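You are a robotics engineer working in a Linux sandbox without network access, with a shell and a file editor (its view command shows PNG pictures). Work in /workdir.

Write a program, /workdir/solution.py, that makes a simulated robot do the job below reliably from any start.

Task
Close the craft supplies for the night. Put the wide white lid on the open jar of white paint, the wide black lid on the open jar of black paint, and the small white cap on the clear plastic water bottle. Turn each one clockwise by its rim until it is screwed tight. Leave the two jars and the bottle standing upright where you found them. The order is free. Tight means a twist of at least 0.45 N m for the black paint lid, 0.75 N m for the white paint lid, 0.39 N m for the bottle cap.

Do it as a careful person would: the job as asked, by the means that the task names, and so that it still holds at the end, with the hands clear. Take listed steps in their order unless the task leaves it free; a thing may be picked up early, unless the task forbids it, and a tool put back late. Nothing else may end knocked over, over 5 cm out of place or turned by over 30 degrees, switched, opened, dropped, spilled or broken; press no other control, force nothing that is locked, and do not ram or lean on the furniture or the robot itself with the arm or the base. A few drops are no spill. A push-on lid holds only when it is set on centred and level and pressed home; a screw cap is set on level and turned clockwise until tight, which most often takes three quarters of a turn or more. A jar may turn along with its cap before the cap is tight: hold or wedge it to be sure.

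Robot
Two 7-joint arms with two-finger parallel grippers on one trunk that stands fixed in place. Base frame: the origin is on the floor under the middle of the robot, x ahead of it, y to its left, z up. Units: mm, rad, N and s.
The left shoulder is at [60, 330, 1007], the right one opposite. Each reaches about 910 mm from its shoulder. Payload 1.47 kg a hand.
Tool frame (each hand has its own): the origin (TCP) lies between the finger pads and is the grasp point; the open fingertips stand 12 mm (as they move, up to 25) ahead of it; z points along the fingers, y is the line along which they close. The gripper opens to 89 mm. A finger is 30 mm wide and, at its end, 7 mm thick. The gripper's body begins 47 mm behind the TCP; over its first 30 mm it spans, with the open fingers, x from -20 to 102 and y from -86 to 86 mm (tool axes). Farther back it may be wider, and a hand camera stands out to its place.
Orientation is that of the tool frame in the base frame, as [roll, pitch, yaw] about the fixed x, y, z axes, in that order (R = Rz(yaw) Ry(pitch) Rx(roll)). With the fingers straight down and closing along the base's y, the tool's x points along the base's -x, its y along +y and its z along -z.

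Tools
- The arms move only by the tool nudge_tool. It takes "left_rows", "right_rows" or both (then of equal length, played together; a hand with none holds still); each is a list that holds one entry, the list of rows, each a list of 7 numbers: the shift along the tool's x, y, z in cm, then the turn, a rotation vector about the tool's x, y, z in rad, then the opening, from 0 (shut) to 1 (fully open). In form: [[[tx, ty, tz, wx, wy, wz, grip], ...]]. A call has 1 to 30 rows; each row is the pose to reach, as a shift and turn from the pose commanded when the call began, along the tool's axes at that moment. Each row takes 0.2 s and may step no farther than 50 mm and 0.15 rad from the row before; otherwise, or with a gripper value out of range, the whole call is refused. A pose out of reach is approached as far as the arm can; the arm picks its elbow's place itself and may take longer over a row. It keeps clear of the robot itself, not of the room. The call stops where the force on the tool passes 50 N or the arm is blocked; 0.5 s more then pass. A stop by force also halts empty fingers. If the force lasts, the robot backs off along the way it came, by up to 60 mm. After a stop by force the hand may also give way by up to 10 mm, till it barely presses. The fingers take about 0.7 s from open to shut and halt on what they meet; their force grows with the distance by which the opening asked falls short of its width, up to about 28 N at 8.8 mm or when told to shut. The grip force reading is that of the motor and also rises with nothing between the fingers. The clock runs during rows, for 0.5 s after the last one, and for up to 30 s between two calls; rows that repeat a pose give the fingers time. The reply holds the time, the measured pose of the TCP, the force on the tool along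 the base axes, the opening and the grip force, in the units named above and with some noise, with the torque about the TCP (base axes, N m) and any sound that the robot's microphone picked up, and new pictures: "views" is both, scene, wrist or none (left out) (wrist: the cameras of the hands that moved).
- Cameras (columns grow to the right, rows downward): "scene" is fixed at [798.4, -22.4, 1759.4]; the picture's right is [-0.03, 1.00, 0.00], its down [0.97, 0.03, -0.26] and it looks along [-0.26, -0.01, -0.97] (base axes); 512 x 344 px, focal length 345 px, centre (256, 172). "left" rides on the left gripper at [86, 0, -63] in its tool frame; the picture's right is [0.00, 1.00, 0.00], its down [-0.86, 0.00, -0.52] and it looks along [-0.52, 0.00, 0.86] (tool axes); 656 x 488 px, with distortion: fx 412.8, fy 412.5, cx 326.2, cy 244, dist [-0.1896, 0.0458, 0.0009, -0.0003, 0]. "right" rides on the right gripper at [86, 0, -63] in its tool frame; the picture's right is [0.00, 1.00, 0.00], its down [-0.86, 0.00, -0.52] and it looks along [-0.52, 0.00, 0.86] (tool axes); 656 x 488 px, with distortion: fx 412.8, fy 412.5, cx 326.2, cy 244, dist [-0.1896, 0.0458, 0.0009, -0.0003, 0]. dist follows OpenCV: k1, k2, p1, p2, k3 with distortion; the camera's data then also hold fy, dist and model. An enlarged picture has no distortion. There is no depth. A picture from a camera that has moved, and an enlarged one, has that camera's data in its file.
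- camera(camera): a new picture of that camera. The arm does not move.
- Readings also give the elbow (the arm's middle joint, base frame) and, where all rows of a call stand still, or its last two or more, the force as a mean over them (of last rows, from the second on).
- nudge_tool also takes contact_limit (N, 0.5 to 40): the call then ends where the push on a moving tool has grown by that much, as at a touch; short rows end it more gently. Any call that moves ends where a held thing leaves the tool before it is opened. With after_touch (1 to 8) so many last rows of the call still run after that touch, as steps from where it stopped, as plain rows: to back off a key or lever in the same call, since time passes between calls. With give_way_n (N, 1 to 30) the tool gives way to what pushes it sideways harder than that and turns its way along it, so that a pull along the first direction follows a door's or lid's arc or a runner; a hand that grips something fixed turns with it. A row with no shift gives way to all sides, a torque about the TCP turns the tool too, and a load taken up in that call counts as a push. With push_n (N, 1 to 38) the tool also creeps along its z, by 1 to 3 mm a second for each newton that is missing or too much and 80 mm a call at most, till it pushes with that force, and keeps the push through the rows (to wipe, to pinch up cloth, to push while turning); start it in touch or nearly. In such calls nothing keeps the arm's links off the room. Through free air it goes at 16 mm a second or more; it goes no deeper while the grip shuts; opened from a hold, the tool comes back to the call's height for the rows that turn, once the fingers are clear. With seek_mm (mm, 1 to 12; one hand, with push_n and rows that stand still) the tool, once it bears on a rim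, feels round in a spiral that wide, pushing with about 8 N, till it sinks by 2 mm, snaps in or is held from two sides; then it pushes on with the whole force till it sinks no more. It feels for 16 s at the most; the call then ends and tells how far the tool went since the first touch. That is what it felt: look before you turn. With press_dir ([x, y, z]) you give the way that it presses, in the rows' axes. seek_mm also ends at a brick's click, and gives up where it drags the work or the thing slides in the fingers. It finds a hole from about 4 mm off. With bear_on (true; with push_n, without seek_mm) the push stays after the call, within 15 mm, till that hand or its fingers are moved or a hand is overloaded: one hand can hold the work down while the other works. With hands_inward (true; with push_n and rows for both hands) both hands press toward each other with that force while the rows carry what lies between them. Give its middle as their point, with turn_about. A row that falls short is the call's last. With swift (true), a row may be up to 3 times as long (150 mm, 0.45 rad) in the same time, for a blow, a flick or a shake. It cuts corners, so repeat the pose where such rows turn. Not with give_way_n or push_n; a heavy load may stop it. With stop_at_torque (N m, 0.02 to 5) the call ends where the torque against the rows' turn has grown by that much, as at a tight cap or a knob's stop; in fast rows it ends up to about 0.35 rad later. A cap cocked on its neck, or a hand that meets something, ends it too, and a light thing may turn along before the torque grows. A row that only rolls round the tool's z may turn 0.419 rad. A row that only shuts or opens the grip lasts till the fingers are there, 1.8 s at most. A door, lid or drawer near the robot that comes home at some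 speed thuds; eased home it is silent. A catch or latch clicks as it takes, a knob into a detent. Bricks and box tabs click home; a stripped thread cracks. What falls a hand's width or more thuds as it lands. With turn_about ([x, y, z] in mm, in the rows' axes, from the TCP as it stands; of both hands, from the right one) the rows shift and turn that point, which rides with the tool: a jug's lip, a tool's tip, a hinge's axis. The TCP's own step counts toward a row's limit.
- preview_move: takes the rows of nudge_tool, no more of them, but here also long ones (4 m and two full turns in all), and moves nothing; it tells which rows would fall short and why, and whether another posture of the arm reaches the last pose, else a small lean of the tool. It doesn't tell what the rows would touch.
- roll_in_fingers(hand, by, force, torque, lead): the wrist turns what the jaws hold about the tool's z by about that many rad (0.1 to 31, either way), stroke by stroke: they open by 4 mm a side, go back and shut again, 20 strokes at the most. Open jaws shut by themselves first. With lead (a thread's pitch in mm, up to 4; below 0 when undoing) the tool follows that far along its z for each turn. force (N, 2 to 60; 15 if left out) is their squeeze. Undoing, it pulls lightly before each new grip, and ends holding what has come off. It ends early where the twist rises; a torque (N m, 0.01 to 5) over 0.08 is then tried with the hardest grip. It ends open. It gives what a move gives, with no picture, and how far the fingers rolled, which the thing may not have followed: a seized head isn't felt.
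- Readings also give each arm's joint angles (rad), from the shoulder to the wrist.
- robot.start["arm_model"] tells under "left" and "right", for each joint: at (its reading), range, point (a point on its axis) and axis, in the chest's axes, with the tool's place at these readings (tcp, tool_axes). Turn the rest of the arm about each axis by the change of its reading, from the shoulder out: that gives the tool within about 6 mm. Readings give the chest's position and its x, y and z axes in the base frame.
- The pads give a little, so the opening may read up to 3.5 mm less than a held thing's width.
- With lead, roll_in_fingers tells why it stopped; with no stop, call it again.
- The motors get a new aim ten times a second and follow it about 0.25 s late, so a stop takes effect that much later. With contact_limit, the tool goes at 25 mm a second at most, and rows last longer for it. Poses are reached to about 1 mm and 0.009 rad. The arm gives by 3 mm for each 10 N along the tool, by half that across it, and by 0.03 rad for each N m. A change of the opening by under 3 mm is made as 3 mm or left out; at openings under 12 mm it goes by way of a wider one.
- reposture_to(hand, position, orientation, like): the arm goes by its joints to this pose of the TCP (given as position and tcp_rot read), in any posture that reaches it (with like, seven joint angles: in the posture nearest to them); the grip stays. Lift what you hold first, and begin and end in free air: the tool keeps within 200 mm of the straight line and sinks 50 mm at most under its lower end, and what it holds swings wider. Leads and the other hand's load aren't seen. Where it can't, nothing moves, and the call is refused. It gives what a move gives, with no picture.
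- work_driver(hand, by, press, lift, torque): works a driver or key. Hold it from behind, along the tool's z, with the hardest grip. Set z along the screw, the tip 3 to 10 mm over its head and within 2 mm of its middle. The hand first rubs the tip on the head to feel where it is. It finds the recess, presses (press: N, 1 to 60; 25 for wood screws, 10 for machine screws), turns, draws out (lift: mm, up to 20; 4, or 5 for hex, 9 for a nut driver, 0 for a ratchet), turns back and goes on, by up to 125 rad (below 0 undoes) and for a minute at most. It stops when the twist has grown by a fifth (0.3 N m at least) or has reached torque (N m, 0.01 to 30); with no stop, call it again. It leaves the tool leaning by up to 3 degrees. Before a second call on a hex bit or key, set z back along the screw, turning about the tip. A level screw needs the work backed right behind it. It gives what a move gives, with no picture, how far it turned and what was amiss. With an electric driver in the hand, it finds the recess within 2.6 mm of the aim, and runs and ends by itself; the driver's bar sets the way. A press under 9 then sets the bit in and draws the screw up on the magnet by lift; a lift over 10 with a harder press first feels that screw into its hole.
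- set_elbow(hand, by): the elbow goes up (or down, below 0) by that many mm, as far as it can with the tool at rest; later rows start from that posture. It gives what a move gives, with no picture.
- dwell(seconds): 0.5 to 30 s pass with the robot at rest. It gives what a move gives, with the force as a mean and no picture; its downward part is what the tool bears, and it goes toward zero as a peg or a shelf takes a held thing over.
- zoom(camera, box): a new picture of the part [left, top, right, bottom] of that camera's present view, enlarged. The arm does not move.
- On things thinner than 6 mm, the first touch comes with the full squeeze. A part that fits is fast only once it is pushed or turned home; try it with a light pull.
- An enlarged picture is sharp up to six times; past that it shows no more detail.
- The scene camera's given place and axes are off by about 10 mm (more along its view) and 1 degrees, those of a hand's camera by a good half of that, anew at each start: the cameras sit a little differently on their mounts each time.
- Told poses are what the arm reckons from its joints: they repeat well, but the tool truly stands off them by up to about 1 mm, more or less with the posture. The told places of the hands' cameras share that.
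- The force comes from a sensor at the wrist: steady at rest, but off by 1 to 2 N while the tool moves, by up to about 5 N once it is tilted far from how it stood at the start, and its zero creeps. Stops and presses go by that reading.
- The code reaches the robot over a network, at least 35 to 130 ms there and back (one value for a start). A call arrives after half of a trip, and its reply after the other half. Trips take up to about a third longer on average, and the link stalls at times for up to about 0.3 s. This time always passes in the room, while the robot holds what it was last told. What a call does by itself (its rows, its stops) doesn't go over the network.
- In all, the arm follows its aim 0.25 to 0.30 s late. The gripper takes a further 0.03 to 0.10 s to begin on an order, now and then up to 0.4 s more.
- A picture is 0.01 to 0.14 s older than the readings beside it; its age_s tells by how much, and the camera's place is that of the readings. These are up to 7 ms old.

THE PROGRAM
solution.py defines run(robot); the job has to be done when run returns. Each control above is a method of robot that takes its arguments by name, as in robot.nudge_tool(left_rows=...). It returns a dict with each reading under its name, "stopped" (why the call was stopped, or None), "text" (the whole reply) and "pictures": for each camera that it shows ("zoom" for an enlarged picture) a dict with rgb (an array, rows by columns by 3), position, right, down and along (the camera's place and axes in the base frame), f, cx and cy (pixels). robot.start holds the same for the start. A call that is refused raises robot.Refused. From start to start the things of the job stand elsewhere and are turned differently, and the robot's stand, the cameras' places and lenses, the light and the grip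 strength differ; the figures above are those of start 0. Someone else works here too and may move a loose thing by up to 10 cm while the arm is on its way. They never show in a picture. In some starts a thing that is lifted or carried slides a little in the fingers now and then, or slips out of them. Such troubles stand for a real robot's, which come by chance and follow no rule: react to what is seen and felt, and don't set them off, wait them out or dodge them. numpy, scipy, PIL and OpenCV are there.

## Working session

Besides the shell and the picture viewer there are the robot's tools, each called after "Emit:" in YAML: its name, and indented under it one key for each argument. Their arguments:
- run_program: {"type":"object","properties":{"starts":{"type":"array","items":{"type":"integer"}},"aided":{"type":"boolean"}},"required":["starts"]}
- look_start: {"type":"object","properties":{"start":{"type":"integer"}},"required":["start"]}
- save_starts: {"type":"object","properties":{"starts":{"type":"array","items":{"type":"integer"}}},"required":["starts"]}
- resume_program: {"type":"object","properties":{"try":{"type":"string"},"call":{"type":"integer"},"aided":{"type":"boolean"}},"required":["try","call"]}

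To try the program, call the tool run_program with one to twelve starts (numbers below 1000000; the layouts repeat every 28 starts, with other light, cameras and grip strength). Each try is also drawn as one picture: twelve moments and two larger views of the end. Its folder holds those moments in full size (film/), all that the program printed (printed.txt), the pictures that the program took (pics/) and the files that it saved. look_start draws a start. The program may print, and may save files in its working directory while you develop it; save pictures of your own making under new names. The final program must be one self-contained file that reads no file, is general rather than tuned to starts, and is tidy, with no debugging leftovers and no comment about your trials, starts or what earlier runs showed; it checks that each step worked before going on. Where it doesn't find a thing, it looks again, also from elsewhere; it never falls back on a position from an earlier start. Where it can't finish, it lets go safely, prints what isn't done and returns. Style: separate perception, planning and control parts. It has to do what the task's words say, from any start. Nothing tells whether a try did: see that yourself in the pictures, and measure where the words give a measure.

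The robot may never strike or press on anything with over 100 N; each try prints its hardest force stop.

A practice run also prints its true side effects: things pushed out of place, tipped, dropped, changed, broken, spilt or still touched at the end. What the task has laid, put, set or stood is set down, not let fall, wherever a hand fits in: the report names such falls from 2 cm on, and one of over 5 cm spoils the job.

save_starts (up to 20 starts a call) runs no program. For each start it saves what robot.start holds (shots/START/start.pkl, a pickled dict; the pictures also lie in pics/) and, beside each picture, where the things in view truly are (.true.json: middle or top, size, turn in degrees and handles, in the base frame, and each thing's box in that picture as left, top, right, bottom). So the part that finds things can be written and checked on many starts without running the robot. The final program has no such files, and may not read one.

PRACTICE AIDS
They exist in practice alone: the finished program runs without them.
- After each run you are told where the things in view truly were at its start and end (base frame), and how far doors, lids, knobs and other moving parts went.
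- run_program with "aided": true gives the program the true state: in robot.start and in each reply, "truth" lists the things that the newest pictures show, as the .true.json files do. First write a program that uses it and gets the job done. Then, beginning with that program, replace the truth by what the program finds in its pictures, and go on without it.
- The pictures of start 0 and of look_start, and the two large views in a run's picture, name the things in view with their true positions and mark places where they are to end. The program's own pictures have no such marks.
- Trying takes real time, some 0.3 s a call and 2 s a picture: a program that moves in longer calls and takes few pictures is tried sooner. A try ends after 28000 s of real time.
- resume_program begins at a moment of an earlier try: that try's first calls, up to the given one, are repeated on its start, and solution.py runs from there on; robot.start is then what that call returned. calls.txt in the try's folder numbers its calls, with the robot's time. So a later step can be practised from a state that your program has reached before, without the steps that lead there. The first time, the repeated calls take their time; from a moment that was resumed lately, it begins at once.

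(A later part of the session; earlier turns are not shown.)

```bash
cd /workdir && ls && wc -l src/*.py && cat build.sh && cat src/00_head.py src/30_plan.py
```

```text
build.sh
dev
list.py
mont.py
pics
runs
shots
solution.py
src
start0
tmp
  146 src/00_head.py
  190 src/10_view.py
  254 src/20_things.py
   61 src/25_eyes.py
  473 src/30_plan.py
   91 src/40_ctrl.py
  257 src/50_skills.py
  128 src/60_job.py
 1600 total
#!/bin/bash
# build.sh [dev]: concatenates src/*.py into solution.py
cd /workdir
python3 - "$@" <<'PY'
import glob,sys
parts=[open(f).read().strip('\n') for f in sorted(glob.glob('src/*.py'))]
s='\n\n\n'.join(parts)+'\n'
for extra in sys.argv[1:]: s+=open('dev/%s.py'%('hook' if extra=='dev' else extra)).read()
open('solution.py','w').write(s); compile(s,'solution.py','exec'); print(len(s.splitlines()),'lines')
PY
"""Screw the lids onto two paint jars and the cap onto a water bottle.

One hand holds a container on the table from the side while the other sets the
lid on and turns it by its rim, stroke by stroke, up to a measured twist.  A
container that cannot be worked on where it stands is carried to a free spot and
put back afterwards.

Units are mm, rad, N and N m.  A pose is [x, y, z, heading, tilt]: the TCP's
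place, the bearing of the hand's camera side, and how far the fingers point below
the horizontal.  The fingers always close along a level line.
"""
from collections import Counter
from contextlib import suppress
from copy import copy
from dataclasses import dataclass, field, replace
from functools import cache, cached_property, partial
from itertools import product

import cv2
import numpy as np
from scipy import ndimage
from scipy.optimize import least_squares
from scipy.spatial.distance import cdist
from scipy.spatial.transform import Rotation

HANDS = ("left", "right")
UP = np.array([0.0, 0.0, 1.0])
FULL_OPENING = 88.8
WORK_AREA = ((230.0, 990.0), (-420.0, 420.0))
USUAL_TABLE_HEIGHT = 760.0
rad = np.radians


class Trouble(Exception):
    """A step did not go as planned."""


class Slip(Trouble):
    """A thing slid in the fingers, through no fault of the plan."""


# =============================================================================
# The things of the job
# =============================================================================

@dataclass(frozen=True)
class Shape:
    """A round thing; its outline is a stack of (radius, top height) cylinders."""
    outline: tuple
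    weight: float = 0.0

    @property
    def radius(self):
        return self.outline[0][0]

    @property
    def height(self):
        return self.outline[-1][1]


JAR = Shape(((31.0, 54.0), (27.3, 66.0)), weight=1.3)
BOTTLE = Shape(((32.0, 140.0), (24.0, 160.0), (16.0, 188.0)), weight=3.2)
LID = Shape(((30.3, 13.0),))
CAP = Shape(((16.0, 16.0),))


@dataclass(frozen=True)
class Job:
    container: str
    lid: str
    twist: float


SHAPES = {"black jar": JAR, "white jar": JAR, "bottle": BOTTLE,
          "black lid": LID, "white lid": LID, "cap": CAP}
JOBS = (Job("black jar", "black lid", 0.45),
        Job("white jar", "white lid", 0.75),
        Job("bottle", "cap", 0.39))
LID_OF = {job.container: job.lid for job in JOBS}


def closed_height(container):
    return SHAPES[container].height + 4.0


# =============================================================================
# Geometry
# =============================================================================

def other(hand):
    return HANDS[1 - HANDS.index(hand)]


def wrap(angle):
    return (angle + np.pi) % (2 * np.pi) - np.pi


def bearing(vector):
    return float(np.arctan2(vector[1], vector[0]))


def unit(vector):
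    return vector / np.linalg.norm(vector, axis=-1, keepdims=True)


def axes_of(heading, tilt):
    """The tool's axes as the columns of a matrix; also takes arrays."""
    ch, sh, ct, st = np.cos(heading), np.sin(heading), np.cos(tilt), np.sin(tilt)
    x = np.stack([ch * st, sh * st, ct + 0 * ch], -1)
    z = np.stack([ch * ct, sh * ct, -st + 0 * ch], -1)
    return np.stack([x, np.cross(z, x), z], -1)


def pose_at(point, in_tool, heading, tilt):
    """The pose that brings a point of the tool frame to a point of the room."""
    return np.r_[np.asarray(point) - axes_of(heading, tilt) @ in_tool, heading, tilt]


def shifted(pose, shift):
    return pose + np.r_[shift, 0.0, 0.0]


def backed(pose, distance):
    return shifted(pose, -distance * axes_of(*pose[3:])[:, 2])


def swung(pose, centre, angle):
    """The pose turned about the upright line through centre."""
    turn = Rotation.from_rotvec(angle * UP).as_matrix()[:2, :2]
    return np.r_[centre[:2] + turn @ (pose[:2] - centre[:2]), pose[2], pose[3] + angle, pose[4]]


def densify(waypoints, step=30.0, turn=0.12):
    """Poses in small steps along straight legs, without the first waypoint."""
    legs = []
    for a, b in zip(waypoints[:-1], waypoints[1:]):
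        count = max(np.linalg.norm((b - a)[:3]) / step, np.linalg.norm((b - a)[3:]) / turn, 1)
        legs.append(np.linspace(a, b, int(np.ceil(count)) + 1)[1:])
    return np.vstack(legs)


def fingertip(opening):
    """How far the fingertips stand ahead of the TCP: they move on an arc."""
    return float(np.sqrt(51.4 ** 2 - (opening / 2 - 10.3) ** 2) - 26.5)


# =============================================================================
# Planning
# =============================================================================

class Arm:
    """An arm's kinematics.  It follows a path as the robot does: by least joint motion."""

    def __init__(self, start, hand):
        model = start["arm_model"][hand]
        chest, turn = np.array(start["chest position"]), np.array(start["chest axes"]).T
        self.zero = np.array(model["at"])
        self.limits = np.array(model["range"])
        self.axes = unit(np.array(model["axis"]) @ turn.T)
        self.points = np.array(model["point"]) @ turn.T + chest
        self.tcp = turn @ model["tcp"] + chest
        self.tool = turn @ np.array(model["tool_axes"]).T
        self.cross = np.cross(np.eye(3), self.axes[:, None, :])
        self.shoulder = self.points[0]
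        self.side = np.sign(self.shoulder[1])
        self.home = np.r_[self.shoulder + [270.0, 70.0 * self.side, 70.0], 0.0, rad(70)]
        self.home_joints = self.solve(np.array([0, -0.6, 0, 2.3, 0, 1.1, 0.0]), self.home, 60)[0]
        self.lookouts = [np.r_[self.shoulder + [ahead, -inward * self.side, 70.0], -self.side * rad(turn), rad(tilt)]
                         for ahead, inward, turn, tilt in ((500, 80, 10, 25), (460, 160, 50, 30), (340, 30, 60, 35))]

    def frames(self, joints):
        """The TCP, the tool's axes, and each joint's axis and a point on it."""
        angle = (joints - self.zero)[:, None, None]
        turns = np.eye(3) + np.sin(angle) * self.cross + (1 - np.cos(angle)) * self.cross @ self.cross
        shifts = self.points - (turns @ self.points[:, :, None])[:, :, 0]
        turn, shift = np.eye(3), np.zeros(3)
        axes, points = np.empty((7, 3)), np.empty((7, 3))
        for i in range(7):
            axes[i], points[i] = turn @ self.axes[i], turn @ self.points[i] + shift
            turn, shift = turn @ turns[i], shift + turn @ shifts[i]
        return turn @ self.tcp + shift, turn @ self.tool, axes, points

    def solve(self, joints, pose, rounds=5):
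        """The joints nearest to the given ones that reach the pose, with their frames."""
        goal = axes_of(*pose[3:])
        for _ in range(rounds):
            tcp, tool, axes, points = self.frames(joints)
            turn = goal @ tool.T
            error = np.r_[(pose[:3] - tcp) / 300, (turn - turn.T)[[2, 0, 1], [1, 2, 0]] / 2]
            if np.abs(error).max() < 3e-3:
                return joints, axes, points
            arms = (tcp - points) / 300
            moves = axes[:, [1, 2, 0]] * arms[:, [2, 0, 1]] - axes[:, [2, 0, 1]] * arms[:, [1, 2, 0]]
            jacobian = np.hstack([moves, axes])
            step = jacobian @ np.linalg.solve(jacobian.T @ jacobian + 3e-4 * np.eye(6), error)
            joints = joints + step * min(1.0, 0.3 / np.abs(step).max())
        return None

    def follow(self, joints, poses):
        """The last joints and the spheres that the links sweep, or None if the arm can't."""
        swept = []
        for pose in poses:
            found = self.solve(joints, pose)
            if found is None or np.abs(found[0] - joints).max() > 0.45:
                return None
            joints = found[0]
            near_end = min((joints - self.limits[:, 0]).min(), (self.limits[:, 1] - joints).min())
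            if near_end < 0.12 or joints[3] < 0.62:
                return None
            swept.append(link_spheres(*found[1:]))
        return joints, np.vstack(swept)

    def spheres(self, joints, opening):
        """The whole arm with its column and its hand."""
        tcp, tool, axes, points = self.frames(joints)
        hand = hand_spheres(opening)
        column = [np.r_[self.shoulder - depth * UP, 90.0] for depth in (0, 70, 140, 210)]
        return np.vstack([*column, link_spheres(axes, points), np.c_[hand[:, :3] @ tool.T + tcp, hand[:, 3]]])

    def radial(self, point):
        """The heading that points from the shoulder to the point."""
        return bearing(np.asarray(point)[:2] - self.shoulder[:2])


# Spheres that cover the links: the joint that they ride on, their shift along the forearm and along
# that joint's axis, and their radius.
LINK_SPHERES = np.array([(5, 0, -22, 50), (5, 0, 15, 48), (5, 0, 60, 48), (5, 50, 64, 42), (5, 100, 48, 46),
                         (5, 145, 18, 50), (5, 200, 0, 54), (5, 255, 0, 54), (5, 310, 0, 58),
                         (3, 0, -25, 60), (3, 0, 60, 62), (3, -70, 75, 52)])


def link_spheres(axes, points):
    """Rows of [x, y, z, radius] that cover the links from the shoulder to the flange."""
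    joints, along, across, radii = LINK_SPHERES.T
    shoulder, elbow, wrist, flange = points[[1, 3, 5, 6]]
    axes = axes * np.sign(axes[4] @ (elbow - wrist))  # the arms are mirror images
    motor = flange + axes[6] * ((wrist - flange) @ axes[6])
    centres = [*(points[joints] + along[:, None] * axes[4] + across[:, None] * axes[joints]),
               motor, motor + 0.25 * (motor - flange), (motor + wrist) / 2,
               *(shoulder + part * (elbow - shoulder) for part in (0.25, 0.5, 0.75))]
    return np.c_[centres, [*radii, 46, 48, 54, 66, 66, 66]]


def hand_spheres(opening):
    """Rows of [x, y, z, radius] in the tool frame that cover the gripper and its camera."""
    half, tip, knuckle = opening / 2, fingertip(opening), 48 + 0.34 * opening
    rows = []
    for side in (-1, 1):
        rows += [(x, side * (half + 3.5), tip - 3.5, 3.5) for x in (-11.5, -4, 4, 11.5)]
        rows += [(x, side * (half + 6.5), tip - back, 7) for x in (-8, 8) for back in (17, 30, 43)]
        rows += [(0, side * knuckle, -58, 11), (0, side * (half + 12 + knuckle) / 2, -42, 11)]
        rows += [(x, side * y, -59, 13) for x in (-14, 14) for y in (13, 39)]
        rows += [(0, side * 23, z, radius) for z, radius in ((-78, 32), (-105, 34), (-130, 36))]
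        rows += [(-50, side * 8, z, 9) for z in (-92, -111)]
    rows += [(0, 0, -165, 42), (0, 0, -190, 42), (94, 0, -83, 20), (72, 0, -102, 9), (52, 0, -114, 9)]
    return np.array(rows, float)


def placed(spheres, poses):
    """Spheres of the tool frame at each of the poses, as one list."""
    poses = np.atleast_2d(poses)
    centres = spheres[:, :3] @ axes_of(poses[:, 3], poses[:, 4]).transpose(0, 2, 1) + poses[:, None, :3]
    return np.c_[centres.reshape(-1, 3), np.tile(spheres[:, 3], len(poses))]


@dataclass(frozen=True)
class Grip:
    """How a hand takes an upright thing: its axis, at a height, lies at a point of the tool."""
    shape: Shape
    height: float
    tilt: float
    point: tuple
    opening: float
    standoff: float

    def pose(self, foot, heading):
        return pose_at(foot + self.height * UP, np.array(self.point), heading, self.tilt)

    def foot(self, pose):
        """Where the held thing's foot is, with the hand at a pose."""
        return pose[:3] + axes_of(*pose[3:]) @ self.point - self.height * UP

    def load(self):
        """Spheres in the tool frame that cover the held thing."""
        rows, bottom = [], 0.0
        for radius, top in self.shape.outline:
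            rows += [((radius - 6) * np.cos(a), (radius - 6) * np.sin(a), z - self.height, 6.5)
                     for z in np.linspace(bottom + 6.5, top - 6.5, int((top - bottom) / 30) + 2)
                     for a in np.linspace(0, 2 * np.pi, 10, endpoint=False)]
            bottom = top
        rows = np.array(rows)
        return np.c_[rows[:, :3] @ axes_of(0.0, self.tilt) + self.point, rows[:, 3]]

    def loaded_hand(self):
        return np.vstack([hand_spheres(2 * self.shape.radius), self.load()])


def lid_grip(shape, lean):
    """The pads' ends on the rim; the hand leans to its camera's side."""
    across = np.sign(lean) * min(7.0, abs(lean) * 25)
    dip = (15 - abs(across)) * np.sin(abs(lean))
    ahead = fingertip(2 * shape.radius) - (shape.height / 2 - 1.0 - dip) / np.cos(lean)
    return Grip(shape, shape.height / 2, np.pi / 2 + lean, (across, 0.0, ahead), 2 * shape.radius + 20, 65.0)


def body_grip(shape, height, tilt, ahead=10.0):
    return Grip(shape, height, rad(tilt), (0.0, 0.0, ahead), FULL_OPENING, 90.0)


HOLDS = {JAR: [body_grip(JAR, 30, 23, 12)],
         BOTTLE: [body_grip(BOTTLE, 95, 10), body_grip(BOTTLE, 75, 20)]}
CARRIES = {JAR: [body_grip(JAR, 36, tilt) for tilt in (90, 70, 50)] + [body_grip(JAR, 32, 30)],
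           BOTTLE: [body_grip(BOTTLE, 95, tilt) for tilt in (10, 20)]}
LEANS = {LID: [rad(20), rad(28)], CAP: [rad(20), rad(10)]}
HOVER = 28.0
LID_LIFT = 40.0
CARRY_LIFTS = (12.0, 24.0, 40.0)


@dataclass
class Room:
    """What a moving hand has to keep clear of."""
    table: float
    feet: dict
    clutter: "Clutter"
    robot: np.ndarray = field(default_factory=lambda: np.zeros((0, 4)))

    def without(self, *names):
        return replace(self, feet={n: f for n, f in self.feet.items() if n not in names})

    def moved(self, name, foot):
        return replace(self, feet={**self.feet, name: foot})

    def beside(self, spheres):
        return replace(self, robot=spheres)

    def is_clear(self, spheres, margin, floor=-0.5):
        centres, radii = spheres[:, :3], spheres[:, 3]
        heights = centres[:, 2] - self.table
        if (heights - radii).min() < floor:
            return False
        for name, foot in self.feet.items():
            distances = np.hypot(*(centres[:, :2] - foot[:2]).T)
            for radius, top in SHAPES[name].outline:
                top += foot[2] - self.table + 3
                gaps = np.hypot(np.maximum(distances - radius, 0), np.maximum(heights - top, 0))
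                if (gaps - radii).min() < margin:
                    return False
        if (self.clutter.gaps(centres[:, :2], heights) - radii).min() < margin:
            return False
        if len(self.robot):
            low, high = self.robot[:, :3].min(0) - 170, self.robot[:, :3].max(0) + 170
            near = spheres[((centres > low) & (centres < high)).all(1)]
            gaps = cdist(near[:, :3], self.robot[:, :3]) - near[:, 3:] - self.robot[:, 3]
            fingers = (near[:, 3:] < 8) & (self.robot[:, 3] < 8)
            if (gaps < np.where(fingers, 0.0, max(margin, 12.0))).any():
                return False
        return True


@dataclass
class Route:
    """Waypoints that an arm can follow, and the joints with which it arrives."""
    waypoints: list
    joints: np.ndarray


def check_route(arm, joints, waypoints, body, room, margin, floor=-0.5):
    """The route, if the arm can follow it with the given spheres at its tool, else None."""
    poses = densify(waypoints, 20.0)
    if not room.is_clear(placed(body, poses), margin, floor):
        return None
    followed = arm.follow(joints, densify(waypoints))
    if followed is None or not room.is_clear(followed[1], 12.0, 5.0):
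        return None
    return Route(list(waypoints), followed[0])


def find_route(arm, joints, start, goal, body, room, level=False):
    """A way between two poses: straight, over a higher level or round by the side."""
    def at_height(pose, z):
        return np.r_[pose[:2], max(z, pose[2]), pose[3:]]

    def detours():
        yield []
        top, middle = max(start[2], goal[2]), (start + goal) / 2
        if not level:
            for rise in (0, 50, 110, 180):
                yield [at_height(start, top + rise), at_height(goal, top + rise)]
                yield [at_height(goal, goal[2] + rise + 40)]
            for back, rise in product((70, 140), (30, 110)):
                yield [shifted(backed(goal, back), rise * UP)]
                yield [shifted(backed(start, back), rise * UP)]
        for distance, angle in product((70, 140, 210), np.arange(8) * np.pi / 4):
            aside = distance * np.array([np.cos(angle), np.sin(angle), 0])
            yield [shifted(middle, aside)]
            yield [shifted(start, aside), shifted(goal, aside)]
            yield [shifted(start, aside)]
            yield [shifted(goal, aside)]

    ends = placed(body, [start, goal])
    margins = [m for m in (22.0, 12.0, 5.0) if room.is_clear(ends, m)]
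    for margin in margins[:2]:
        for vias in detours():
            route = check_route(arm, joints, [start, *vias, goal], body, room, margin)
            if route:
                return route
    return None


def within_reach(arm, pose):
    """A quick test on the wrist's distance from the shoulder."""
    along = axes_of(*pose[3:])[:, 2]
    behind = pose[:3] - 247 * along - arm.shoulder
    lengthwise = behind @ along
    sideways = np.linalg.norm(behind - lengthwise * along)
    return 170 < np.hypot(lengthwise, sideways - 76) < 643


def headings_about(middle, spread, step=15):
    """Headings round the given one, the nearest first."""
    return [middle + rad(d) for d in sorted(range(-spread, spread + 1, step), key=abs)]


@dataclass
class Grasp:
    """How a hand takes a thing.  The way leads from its home to the standoff; the joints are those at the grasp."""
    hand: str
    name: str
    grip: Grip
    heading: float
    way: list
    joints: np.ndarray

    def ends_like(self, hand, standoff):
        gap = standoff - self.way[-1]
        return hand == self.hand and np.linalg.norm(gap[:3]) < 12.0 and np.linalg.norm(gap[3:]) < 0.1


@dataclass
class Closing:
    """How a container is held and its lid turned, from the stroke's first heading to its last.

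    The way leads the turning hand over the container: from the pick of the lid,
    or from its home if the lid is on already.
    """
    job: Job
    hold: Grasp
    grip: Grip
    stroke: tuple
    pick: "Grasp | None"
    way: list


@dataclass
class Carry:
    """How a container is taken, and the way along which it is carried once lifted."""
    pick: Grasp
    way: list


class Planner:
    """Finds grasps and ways that the arms can manage, leaving out the grasps that have failed."""

    def __init__(self, start):
        self.arms = {hand: Arm(start, hand) for hand in HANDS}
        self.failed = []

    def with_other_home(self, room, hand):
        arm = self.arms[other(hand)]
        return room.beside(arm.spheres(arm.home_joints, FULL_OPENING))

    def nearer_first(self, point):
        return sorted(HANDS, key=lambda hand: np.linalg.norm(point[:2] - self.arms[hand].shoulder[:2]))

    def plan_grasp(self, hand, grip, name, heading, room):
        arm, goal = self.arms[hand], grip.pose(room.feet[name], heading)
        standoff, body = backed(goal, grip.standoff), hand_spheres(grip.opening)
        if any(grasp.ends_like(hand, standoff) for grasp in self.failed):
            return None
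        if not (within_reach(arm, goal) and within_reach(arm, standoff)
                and room.without(name).is_clear(placed(body, densify([standoff, goal], 15.0)), 6.0)):
            return None
        route = find_route(arm, arm.home_joints, arm.home, standoff, body, room)
        last = route and check_route(arm, route.joints, [standoff, goal], body, room.without(name), 6.0)
        return last and Grasp(hand, name, grip, heading, route.waypoints[1:], last.joints)

    def plan_closing(self, job, room):
        """A way to close the container where it stands, or None."""
        foot, shape = room.feet[job.container], SHAPES[job.container]
        for turner in self.nearer_first(room.feet.get(job.lid, foot)):
            holder = other(turner)
            arm = self.arms[holder]
            grips = [lid_grip(SHAPES[job.lid], lean) for lean in LEANS[SHAPES[job.lid]]]
            grips = [grip for grip in grips if self.may_turn(turner, job, grip, room)]
            for body, heading in product(HOLDS[shape] if grips else (), headings_about(-arm.side * rad(70), 60)):
                hold = self.plan_grasp(holder, body, job.container, heading, self.with_other_home(room, holder))
                for grip in grips if hold else ():
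                    closing = self.plan_turning(job, hold, grip, room.beside(arm.spheres(hold.joints, 2 * shape.radius)))
                    if closing:
                        return closing
        return None

    def may_turn(self, hand, job, grip, room):
        """A quick test whether the hand gets over the container and at the lid."""
        arm = self.arms[hand]
        above = room.feet[job.container] + (SHAPES[job.container].height + HOVER) * UP
        if not any(within_reach(arm, grip.pose(above, arm.side * rad(angle))) for angle in (40, 70, 100)):
            return False
        return job.lid not in room.feet or any(self.picks(hand, job.lid, grip, 0.0, room))

    def picks(self, hand, name, grip, wanted, room):
        """The ways to pick up a lid, those nearest to a heading first."""
        headings = headings_about(self.arms[hand].radial(room.feet[name]), 150)
        for heading in sorted(headings, key=lambda heading: abs(heading - wanted)):
            pick = self.plan_grasp(hand, grip, name, heading, room)
            if pick:
                yield pick

    def plan_turning(self, job, hold, grip, room):
        hand = other(hold.hand)
        arm, rim = self.arms[hand], room.feet[job.container] + SHAPES[job.container].height * UP
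        seat = rim - (SHAPES[job.lid].height - 2.5) * UP
        body, free = hand_spheres(grip.opening), room.without(job.container, job.lid)
        for sweep, middle in product((rad(80), rad(55), rad(35)), headings_about(hold.heading, 30)):
            stroke = middle + sweep / 2, middle - sweep / 2
            turning = [grip.pose(seat, heading) for heading in np.linspace(*stroke, 9)]
            hover = grip.pose(rim + HOVER * UP, stroke[0])
            poses = [hover, *turning, *(backed(pose, grip.standoff) for pose in turning)]
            if not (all(within_reach(arm, pose) for pose in poses) and free.is_clear(placed(body, poses), 10.0)):
                continue
            entry = find_route(arm, arm.home_joints, arm.home, hover, body, room.without(job.lid))
            if not (entry and check_route(arm, entry.joints, [hover, *turning], body, free, 10.0)):
                continue
            if job.lid not in room.feet:
                return Closing(job, hold, grip, stroke, None, entry.waypoints[1:])
            for pick in self.picks(hand, job.lid, grip, stroke[0], room):
                route = plan_lid_carry(arm, pick.joints, grip.pose(room.feet[job.lid], pick.heading), hover,
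                                       grip, room.without(job.lid))
                if route and check_route(arm, route.joints, [hover, *turning], body, free, 10.0):
                    return Closing(job, hold, grip, stroke, pick, route.waypoints[1:])
        return None

    def plan_carry(self, name, spot, turns, room):
        """A way to take a container to a spot, turned by one of the given angles, or None."""
        foot = room.feet[name]

        @cache
        def grasp(hand, grip, heading, at_spot):
            clear = self.with_other_home(room.moved(name, spot if at_spot else foot), hand)
            return self.plan_grasp(hand, grip, name, heading, clear)

        for lift, grip, hand in product(CARRY_LIFTS, CARRIES[SHAPES[name]], self.nearer_first((foot + spot) / 2)):
            arm = self.arms[hand]
            outward = np.linalg.norm(spot - arm.shoulder) > np.linalg.norm(foot - arm.shoulder)
            for far, turn in product(headings_about(arm.radial(spot if outward else foot), 90), turns):
                first, last = (far - turn, far) if outward else (far, far + turn)
                if grasp(hand, grip, far, outward) and grasp(hand, grip, first, False) and grasp(hand, grip, last, True):
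                    pick = grasp(hand, grip, first, False)
                    route = plan_level_carry(arm, pick.joints, grip.pose(foot, first), grip.pose(spot, last),
                                             lift, grip, self.with_other_home(room, hand).without(name))
                    if route:
                        return Carry(pick, route.waypoints)
        return None

    def free_spots(self, name, room):
        """Bare places between the arms, those with most room and shortest way first."""
        spots = []
        for x, y in product(np.arange(380.0, 621, 40), np.arange(-160.0, 161, 40)):
            spot = np.array([x, y, room.table])
            gap = min([np.linalg.norm((foot - spot)[:2]) - SHAPES[n].radius
                       for n, foot in room.feet.items() if n != name]
                      + [room.clutter.bare_radius(spot)])
            way = np.linalg.norm(spot - room.feet[name])
            if gap > 55 and way > 30:
                spots.append((0.3 * way + 0.2 * abs(y) - min(gap, 130), tuple(spot)))
        return [np.array(spot) for _, spot in sorted(spots)]

    def plan_work_spot(self, job, room):
        """A way to take the container to a spot where it can be closed, or None."""
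        for spot in self.free_spots(job.container, room):
            if self.plan_closing(job, room.moved(job.container, spot)):
                carry = self.plan_carry(job.container, spot, rad([0, 25, -25, 50, -50]), room)
                if carry:
                    return carry
        return None


def plan_lid_carry(arm, joints, start, goal, grip, room):
    """From the table straight up, then on to the goal with the lid in the fingers."""
    raised = shifted(start, LID_LIFT * UP)
    lift = check_route(arm, joints, [start, raised], grip.loaded_hand(), room, 4.0)
    route = lift and find_route(arm, lift.joints, raised, goal, grip.loaded_hand(), room)
    return route and Route([start, *route.waypoints], route.joints)


def plan_level_carry(arm, joints, start, goal, height, grip, room):
    """The lifted part of a way low over the table, round whatever stands there."""
    body, raised, above = grip.loaded_hand(), shifted(start, height * UP), shifted(goal, height * UP)
    lift = check_route(arm, joints, [start, raised], body, room, 4.0)
    route = lift and find_route(arm, lift.joints, raised, above, body, room, level=True)
    return route and check_route(arm, route.joints, [above, goal], body, room, 4.0) and route


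class RimSearch:
    """Where to try a lid next: the odds of each offset at which it might drop over the rim."""
    STEP = 0.25

    def __init__(self):
        line = np.arange(-7.0, 7.1, self.STEP)
        self.offsets = np.stack(np.broadcast_arrays(line[:, None], line, 0.0), -1)
        self.odds = (1 + (self.offsets ** 2).sum(-1) / 5.0) ** -2.5

    def best(self):
        return self.offsets.reshape(-1, 3)[blurred(self.odds, 0.6 / self.STEP).argmax()]

    def missed(self, offset):
        distances = np.linalg.norm((self.offsets - offset)[..., :2], axis=-1)
        self.odds *= 1 - 0.95 * np.exp(-(distances / 1.0) ** 4)
```

```bash
cd /workdir && cat src/40_ctrl.py src/60_job.py
```

```text
# =============================================================================
# Control: moving the hands
# =============================================================================

class Hands:
    """Moves the hands along poses and keeps the newest readings."""

    def __init__(self, robot):
        self.robot = robot
        self.readings = dict(robot.start)
        self.opening = {hand: FULL_OPENING for hand in HANDS}
        self.heading = {hand: 0.0 for hand in HANDS}

    def note(self, reply):
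        self.readings.update(reply)
        return reply

    def frame(self, hand):
        return (np.array(self.readings[f"{hand}_position"], float),
                Rotation.from_euler("xyz", self.readings[f"{hand}_tcp_rot"]).as_matrix())

    def pose(self, hand):
        position, tool = self.frame(hand)
        heading = np.arctan2(tool[0, 1], -tool[1, 1])
        heading = self.heading[hand] + wrap(heading - self.heading[hand])
        return np.r_[position, heading, np.arctan2(-tool[2, 2], tool[2, 0])]

    def joints(self, hand):
        return np.array(self.readings[f"{hand}_joint angles"], float)

    def width(self, hand):
        return float(self.readings[f"{hand}_width"])

    def twist(self, hand, axis):
        """The torque on the hand about an upright line; it is positive while the hand turns something clockwise."""
        lever = (self.frame(hand)[0] - axis) / 1000
        return float(self.readings[f"{hand}_wrist_torque"][2] + np.cross(lever, self.readings[f"{hand}_ft_force"])[2])

    def play(self, hand, poses, **options):
        """One call of rows; tells whether it was stopped."""
        position, tool = self.frame(hand)
        poses = np.atleast_2d(poses)
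        turns = Rotation.from_matrix(tool.T @ axes_of(poses[:, 3], poses[:, 4])).as_rotvec()
        rows = np.c_[(poses[:, :3] - position) @ tool / 10, turns,
                     np.full(len(poses), self.opening[hand] / FULL_OPENING)]
        reply = self.note(self.robot.nudge_tool(**{f"{hand}_rows": [rows.tolist()]}, **options))
        self.heading[hand] = poses[-1, 3]
        return bool(reply["stopped"])

    def move(self, hand, waypoints, step=30.0, turn=0.12):
        """Through the waypoints, with a short halt at each so that no corner is cut."""
        corners = [self.pose(hand), *waypoints]
        poses = np.vstack([np.vstack([densify(leg, step, turn), leg[1]])
                           for leg in zip(corners[:-1], corners[1:])])
        for part in np.array_split(poses, int(np.ceil(len(poses) / 24))):
            if self.play(hand, part):
                raise Trouble(f"the {hand} hand was stopped: {self.readings['stopped']}")
            if np.linalg.norm((self.pose(hand) - part[-1])[:3]) > 8:
                raise Trouble(f"the {hand} hand fell short of its aim")

    def feel(self, hand, goal, limit, step=4.0):
        """Slowly toward the goal; tells whether the hand met something."""
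        poses = densify([self.pose(hand), goal], step)
        return any(self.play(hand, part, contact_limit=limit)
                   for part in np.array_split(poses, int(np.ceil(len(poses) / 30))))

    def rest(self, hand):
        rows = [[0.0] * 6 + [self.opening[hand] / FULL_OPENING]] * 3
        return self.note(self.robot.nudge_tool(**{f"{hand}_rows": [rows]}))

    def weigh(self, hand):
        """The downward force on the hand at rest."""
        return -float(self.rest(hand)[f"{hand}_ft_force"][2])

    def set_opening(self, hand, opening):
        self.opening[hand] = opening
        self.rest(hand)

    def reposture(self, hand, pose, joints):
        """To a pose by the joints.  Where the robot finds no way, it may find one with the elbow raised."""
        orientation = Rotation.from_matrix(axes_of(*pose[3:])).as_euler("xyz")
        for _ in range(6):
            try:
                self.note(self.robot.reposture_to(hand=hand, position=pose[:3].tolist(),
                                                  orientation=orientation.tolist(), like=joints.tolist()))
            except self.robot.Refused:
                self.note(self.robot.set_elbow(hand=hand, by=60.0))
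            else:
                self.heading[hand] = pose[3]
                return
        raise Trouble(f"the {hand} arm finds no way to its resting posture")
# =============================================================================
# The job
# =============================================================================

class Work:
    """Looks, does the next step that can be done, clears the hands, and looks again.

    For each container that has been carried, places tells where it was found and
    turns how far it has been turned since.
    """
    PATIENCE = 10

    def __init__(self, robot):
        self.skills = Skills(robot)
        self.planner = self.skills.planner
        self.mishaps = Trouble, robot.Refused
        self.room = None
        self.tight, self.unseen = set(), set()
        self.places, self.turns = {}, Counter()
        self.failures = Counter()

    def do(self):
        for hand in HANDS:
            self.skills.park(hand)
        self.skills.calibrate()
        for _ in range(50):
            self.look()
            plan = self.choose()
            if plan is None:
                return
            self.attempt(plan)

    def attempt(self, plan):
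        closing = isinstance(plan, Closing)
        first = plan.hold if closing else plan.pick
        try:
            (self.close if closing else self.carry)(plan)
        except self.mishaps as mishap:
            print(f"Trying again, because {mishap}.")
            self.failures[first.name] += 1
            if not isinstance(mishap, Slip):
                self.planner.failed += [grasp for grasp in (first, plan.pick) if grasp]
        self.clear_hands(other(first.hand) if closing else first.hand)

    def look(self):
        """Survey the table.  A container that is not found again is still kept clear of."""
        room = self.skills.survey()
        self.unseen = set(LID_OF) - set(room.feet)
        for name in self.unseen & set(self.room.feet if self.room else ()):
            room = room.moved(name, self.room.feet[name])
        self.room = room

    def clear_hands(self, first):
        for _ in range(3):
            try:
                for hand in (first, other(first)):
                    self.skills.withdraw(hand, self.room)
                return
            except self.mishaps as mishap:
                print(f"Trying again, because {mishap}.")
        raise Trouble("the hands cannot be taken home")

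    def misplaced(self):
        return [name for name, place in self.places.items()
                if np.linalg.norm((self.room.feet[name] - place)[:2]) > 12.0 or abs(self.turns[name]) > rad(15)]

    def choose(self):
        """The next plan, or None.  Failing that, the clutter is taken to be lower, and then old plans are tried again."""
        for self.room.clutter.tallest in reversed(Clutter.LEVELS):
            plan = next(filter(None, self.plans()), None)
            if plan:
                return plan
        if not self.planner.failed:
            return None
        self.planner.failed = []
        return self.choose()

    def plans(self):
        """The best first: finish what is begun, work in place before carrying, and the jars before the bottle."""
        room, away = self.room, self.misplaced()
        jobs = [job for job in JOBS if job.container not in self.tight and job.container in room.feet
                and (job.lid in room.feet or job.container in self.skills.closed)
                and self.failures[job.container] < self.PATIENCE]
        for name in away:
            if name not in [job.container for job in jobs] and self.failures[name] < 2 * self.PATIENCE:
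                yield self.planner.plan_carry(name, self.places[name], rad([0, 10, -10]) - self.turns[name], room)
        for group in ([job for job in jobs if job.container in away],
                      *([job for job in jobs if job.container not in away and SHAPES[job.container] == shape]
                        for shape in (JAR, BOTTLE))):
            yield from (self.planner.plan_closing(job, room) for job in group)
            yield from (self.planner.plan_work_spot(job, room) for job in group)

    def close(self, plan):
        try:
            self.skills.close(plan, self.room)
        finally:
            if plan.job.container in self.skills.closed:
                self.room = self.room.without(plan.job.lid)
        self.tight.add(plan.job.container)

    def carry(self, plan):
        """Carry a container, and keep its first place and its turn in mind."""
        pick = plan.pick
        foot = self.skills.reach(pick, self.room)
        self.places.setdefault(pick.name, np.r_[foot[:2], self.room.table])
        try:
            self.skills.carry(plan)
        finally:
            pose = self.skills.hands.pose(pick.hand)
            self.turns[pick.name] += pose[3] - pick.heading
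            self.room = self.room.moved(pick.name, np.r_[pick.grip.foot(pose)[:2], self.room.table])

    def left_undone(self):
        return ([f"the {job.lid} is not screwed tight" for job in JOBS if job.container not in self.tight]
                + [f"the {name} is not back in its place" for name in self.misplaced()]
                + [f"the {name} is not seen to stand upright" for name in sorted(self.unseen)])


def run(robot):
    work = Work(robot)
    try:
        work.do()
    except work.mishaps as mishap:
        print(f"Giving up, because {mishap}.")
        with suppress(*work.mishaps):
            work.skills.let_go()
    undone = work.left_undone()
    print("Not done: " + "; ".join(undone) + "." if undone else "All three lids are screwed tight.")
```

```bash
cd /workdir && cat src/50_skills.py
```

```text
# =============================================================================
# Control: the single steps
# =============================================================================

SINK = {LID: 6.0, CAP: 9.3}
THREAD_LEAD = 3.5
CARRY_LEG = 30.0


@dataclass
class Load:
    """What a hand has lifted, and the pose at which it took it."""
    name: str
    grip: Grip
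    taken_at: np.ndarray


class Skills:
    """The single steps of the job.  Each raises Trouble if it does not work out.

    closed holds the containers that have their lids on, and loose the feet of those
    whose lids are not tight yet.  For each hand, loads tells what it has lifted, and
    around the grip and the foot of a standing thing that is between its fingers.
    """

    def __init__(self, robot):
        self.hands, self.eyes, self.planner = Hands(robot), Eyes(robot), Planner(robot.start)
        self.closed, self.loose = set(), {}
        self.loads, self.around = {}, {}

    # Looking

    def look_round(self, hand):
        """Views of the table from the hand's lookouts; the hand stays at the last."""
        views = []
        for pose in self.planner.arms[hand].lookouts:
            self.hands.move(hand, [pose])
            views.append(self.eyes.hand_view(hand))
        return views

    def calibrate(self):
        views, finger_shots = {}, {}
        for hand in HANDS:
            views[hand] = self.look_round(hand)
            wide = brightest_of(views[hand]), self.hands.frame(hand), self.hands.width(hand)
            self.hands.set_opening(hand, 36.0)
            finger_shots[hand] = [wide, (self.eyes.hand_view(hand), self.hands.frame(hand), self.hands.width(hand))]
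            self.park(hand)
        self.eyes.calibrate(views, finger_shots)

    def survey(self):
        """The room as it is now, with the hands at home.  What the scene camera misses, the hands look for."""
        scene = self.eyes.scene_view()
        for name, foot in list(self.loose.items()):
            fallen = self.eyes.things_in(scene, [LID_OF[name]], ()).values()
            if any(np.linalg.norm((lid - foot)[:2]) > 50.0 for lid in fallen):
                self.closed.remove(name)
                del self.loose[name]
        wanted = [name for name in SHAPES if name not in map(LID_OF.get, self.closed)]
        feet = self.eyes.things_in(scene, wanted, self.closed)
        for hand in HANDS:
            if len(feet) < len(wanted):
                for view in self.look_round(hand):
                    feet = {**self.eyes.things_in(self.eyes.overhead(view), wanted, self.closed), **feet}
                self.park(hand)
        return Room(self.eyes.table, feet, Clutter(scene, self.eyes.overviews, self.eyes.table, feet))

    # Taking and leaving

    def reach(self, plan, room):
        """Bring the open fingers round a thing, looking for it twice on the way; gives its foot."""
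        hand, name, grip = plan.hand, plan.name, plan.grip
        self.hands.opening[hand] = grip.opening
        self.hands.move(hand, plan.way)
        foot = self.eyes.locate(hand, name, self.closed, room.feet[name])
        self.around[hand] = grip, foot
        self.hands.move(hand, [backed(grip.pose(foot, plan.heading), grip.standoff - 35.0)], 12.0)
        foot = self.eyes.locate(hand, name, self.closed, foot)
        self.enclose(hand, name, grip, foot, plan.heading)
        return foot

    def enclose(self, hand, name, grip, foot, heading):
        self.around[hand] = grip, foot
        if self.hands.feel(hand, grip.pose(foot, heading), 3.0, 5.0):
            raise Trouble(f"the {hand} hand met something on its way to the {name}")

    def holds(self, hand, name):
        return abs(self.hands.width(hand) + 1.0 - 2 * SHAPES[name].radius) < 4.5

    def check_hold(self, hand, name):
        if not self.holds(hand, name):
            raise Trouble(f"the {hand} hand does not hold the {name}")

    def shut_on(self, hand, name):
        self.hands.set_opening(hand, 0.0)
        self.check_hold(hand, name)

    def take(self, plan, way):
        """Shut the fingers on a thing to lift it; gives the way, begun straight above the hand."""
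        self.shut_on(plan.hand, plan.name)
        start = self.hands.pose(plan.hand)
        self.loads[plan.hand] = Load(plan.name, plan.grip, start)
        del self.around[plan.hand]
        return [np.r_[start[:2], way[0][2], start[3:]], *way[1:]]

    def carry(self, plan):
        """Carry the container between the fingers in short legs, with a check after each, and set it down."""
        hand, name, grip = plan.pick.hand, plan.pick.name, plan.pick.grip
        tare = self.hands.weigh(hand)
        way = self.take(plan.pick, plan.way)
        try:
            for leg, pose in enumerate([way[0], *densify(way, CARRY_LEG, 0.15)]):
                self.hands.move(hand, [pose], 10.0, 0.05)
                borne = self.hands.weigh(hand) - tare > 0.45 * grip.shape.weight
                in_sight = leg == 0 and grip.tilt < rad(60)
                if not borne or in_sight and self.eyes.sag(hand, name, self.closed, grip.foot(pose)) > 14.0:
                    raise Slip(f"the {name} slid down in the fingers")
        finally:
            self.set_down(hand)

    def set_down(self, hand):
        """Lower the load, if it is still in the fingers, until something bears it, and let go."""
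        load, pose = self.loads[hand], self.hands.pose(hand)
        if self.holds(hand, load.name):
            self.hands.feel(hand, np.r_[pose[:2], load.taken_at[2] - 10.0, pose[3:]], 3.0, 2.0)
        self.release(hand)

    def release(self, hand):
        grip = self.loads.pop(hand).grip
        self.around[hand] = grip, grip.foot(self.hands.pose(hand))
        self.hands.set_opening(hand, grip.opening)

    def put_back(self, hand, room):
        """Return a lid to where it was taken, if it is still in the fingers."""
        load = self.loads[hand]
        if self.holds(hand, load.name):
            raised, above = shifted(self.hands.pose(hand), HOVER * UP), shifted(load.taken_at, LID_LIFT * UP)
            route = find_route(self.planner.arms[hand], self.hands.joints(hand), raised, above,
                               load.grip.loaded_hand(), room.without(load.name))
            over = [raised, np.r_[above[:2], max(above[2], raised[2]), above[3:]]]
            self.hands.move(hand, route.waypoints if route else over, 20.0, 0.1)
        self.set_down(hand)

    def withdraw(self, hand, room):
        """Put down what the hand carries, let go, and bring the hand home."""
        arms, second = self.planner.arms, other(hand)
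        room = room.beside(arms[second].spheres(self.hands.joints(second), self.hands.width(second)))
        if hand in self.loads:
            self.put_back(hand, room)
        if hand in self.around:
            grip, foot = self.around.pop(hand)
            self.hands.set_opening(hand, grip.opening)
            self.hands.move(hand, [backed(grip.pose(foot, self.hands.pose(hand)[3]), grip.standoff)], 10.0)
        pose, home = self.hands.pose(hand), arms[hand].home
        if np.linalg.norm((pose - home)[:3]) > 10.0:
            route = find_route(arms[hand], self.hands.joints(hand), pose, home,
                               hand_spheres(self.hands.width(hand)), room)
            self.hands.move(hand, route.waypoints[1:] if route else [np.r_[pose[:2], max(pose[2], home[2]), pose[3:]]])
            self.park(hand)

    def park(self, hand):
        arm = self.planner.arms[hand]
        self.hands.reposture(hand, arm.home, arm.home_joints)
        self.hands.set_opening(hand, FULL_OPENING)

    def let_go(self):
        """Set down any load right where it is, and open both hands."""
        for hand in HANDS:
            if hand in self.loads:
                self.set_down(hand)
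            self.hands.set_opening(hand, FULL_OPENING)

    # Closing

    def close(self, plan, room):
        """Hold a container, put its lid on unless it is on already, and screw it tight."""
        job, turner = plan.job, other(plan.hold.hand)
        foot = self.reach(plan.hold, room)
        self.shut_on(plan.hold.hand, job.container)
        if plan.pick:
            self.reach(plan.pick, room)
            self.hands.move(turner, self.take(plan.pick, plan.way), 20.0, 0.1)
            lid = self.set_on(plan, self.eyes.look_again(turner, job.container, foot))
            self.closed.add(job.container)
            self.loose[job.container] = foot
        else:
            self.hands.opening[turner] = plan.grip.opening
            self.hands.move(turner, plan.way)
            seated = foot + (SHAPES[job.container].height - SINK[plan.grip.shape] - 1.0) * UP
            lid = self.eyes.locate(turner, job.lid, (), seated)
            self.enclose(turner, job.lid, plan.grip, lid, plan.stroke[0])
        self.screw_tight(plan, lid)
        del self.loose[job.container]

    def set_on(self, plan, foot):
        """Tap the lid on the rim, here and there, until it drops over it; gives the lid's foot.

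        Two taps well off the middle come first: they tell how high the rim is, and
        whether the lid still sits level in the fingers.
        """
        job, hand, grip, heading = plan.job, plan.pick.hand, plan.grip, plan.stroke[0]
        rim = np.r_[foot[:2], grip.foot(self.loads[hand].taken_at)[2] + SHAPES[job.container].height]
        aside = 4.5 * np.array([np.cos(heading), np.sin(heading), 0.0])
        levels = [self.tap(hand, rim + side * aside, heading, 12.0)[2] for side in (1, -1)]
        rim[2], search = np.mean(levels), RimSearch()
        while np.ptp(levels) < 3.0 and len(levels) < 40:
            reached = self.tap(hand, rim + search.best(), heading, 4.0)
            if min(levels) - reached[2] > 0.6 * SINK[grip.shape]:
                self.release(hand)
                return reached
            levels.append(reached[2])
            search.missed(reached - rim)
        raise Trouble(f"the {job.lid} does not go on as it sits in the fingers")

    def tap(self, hand, spot, heading, gap):
        """Lower the held lid from a gap above a spot until it touches; gives its foot."""
        load, pose = self.loads[hand], self.hands.pose(hand)
        self.check_hold(hand, load.name)
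        above = load.grip.pose(spot + gap * UP, heading)
        self.hands.move(hand, [np.r_[pose[:2], max(pose[2], above[2]), pose[3:]], above], 12.0)
        if not self.hands.feel(hand, shifted(above, -(gap + 18.0) * UP), 3.0, 2.0):
            raise Trouble(f"the {load.name} finds no rim to rest on")
        return load.grip.foot(self.hands.pose(hand))

    def screw_tight(self, plan, lid):
        """Turn the lid, whose foot is given, stroke by stroke until it is tight."""
        job, hand, grip, (first, last) = plan.job, other(plan.hold.hand), plan.grip, plan.stroke
        turned, snug = 0.0, False
        while turned < 3 * np.pi:
            foot = lid - THREAD_LEAD * min(turned / (2 * np.pi), 0.8) * UP
            self.around[hand] = grip, foot
            self.hands.set_opening(hand, 2 * grip.shape.radius + 12.0)
            back = densify([self.hands.pose(hand), grip.pose(foot, first)], turn=0.13)[:, 3]
            self.hands.play(hand, [grip.pose(foot, heading) for heading in [*back, first]])
            zero = self.hands.twist(hand, foot)
            self.shut_on(hand, job.lid)
            if snug and self.tighten(hand, foot, zero, job.twist, last):
                return
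            snug = not snug and self.stroke(hand, foot, first - last)
            turned += first - self.hands.pose(hand)[3]
        raise Trouble(f"the {job.lid} does not get tight")

    def stroke(self, hand, axis, sweep):
        """Turn clockwise with a light push, following the thread; tells whether the twist rose."""
        start, angles = self.hands.pose(hand), np.linspace(0, sweep, int(sweep / 0.07) + 2)[1:]
        return self.hands.play(hand, [shifted(swung(start, axis, -angle), -(0.5 + THREAD_LEAD * angle / (2 * np.pi)) * UP)
                                      for angle in angles], stop_at_torque=0.15)

    def tighten(self, hand, axis, zero, needed, last):
        """Turn on in small steps, reading the twist after each; tells whether it got tight."""
        twists = [0.0]
        while self.hands.pose(hand)[3] > last:
            self.hands.play(hand, [swung(self.hands.pose(hand), axis, -0.025)] * 3)
            twists.append(self.hands.twist(hand, axis) - zero)
            if min(twists[-2:]) > 1.15 * needed + 0.03 or sum(twist > 1.05 * needed for twist in twists) >= 8:
                return True
        return False
```

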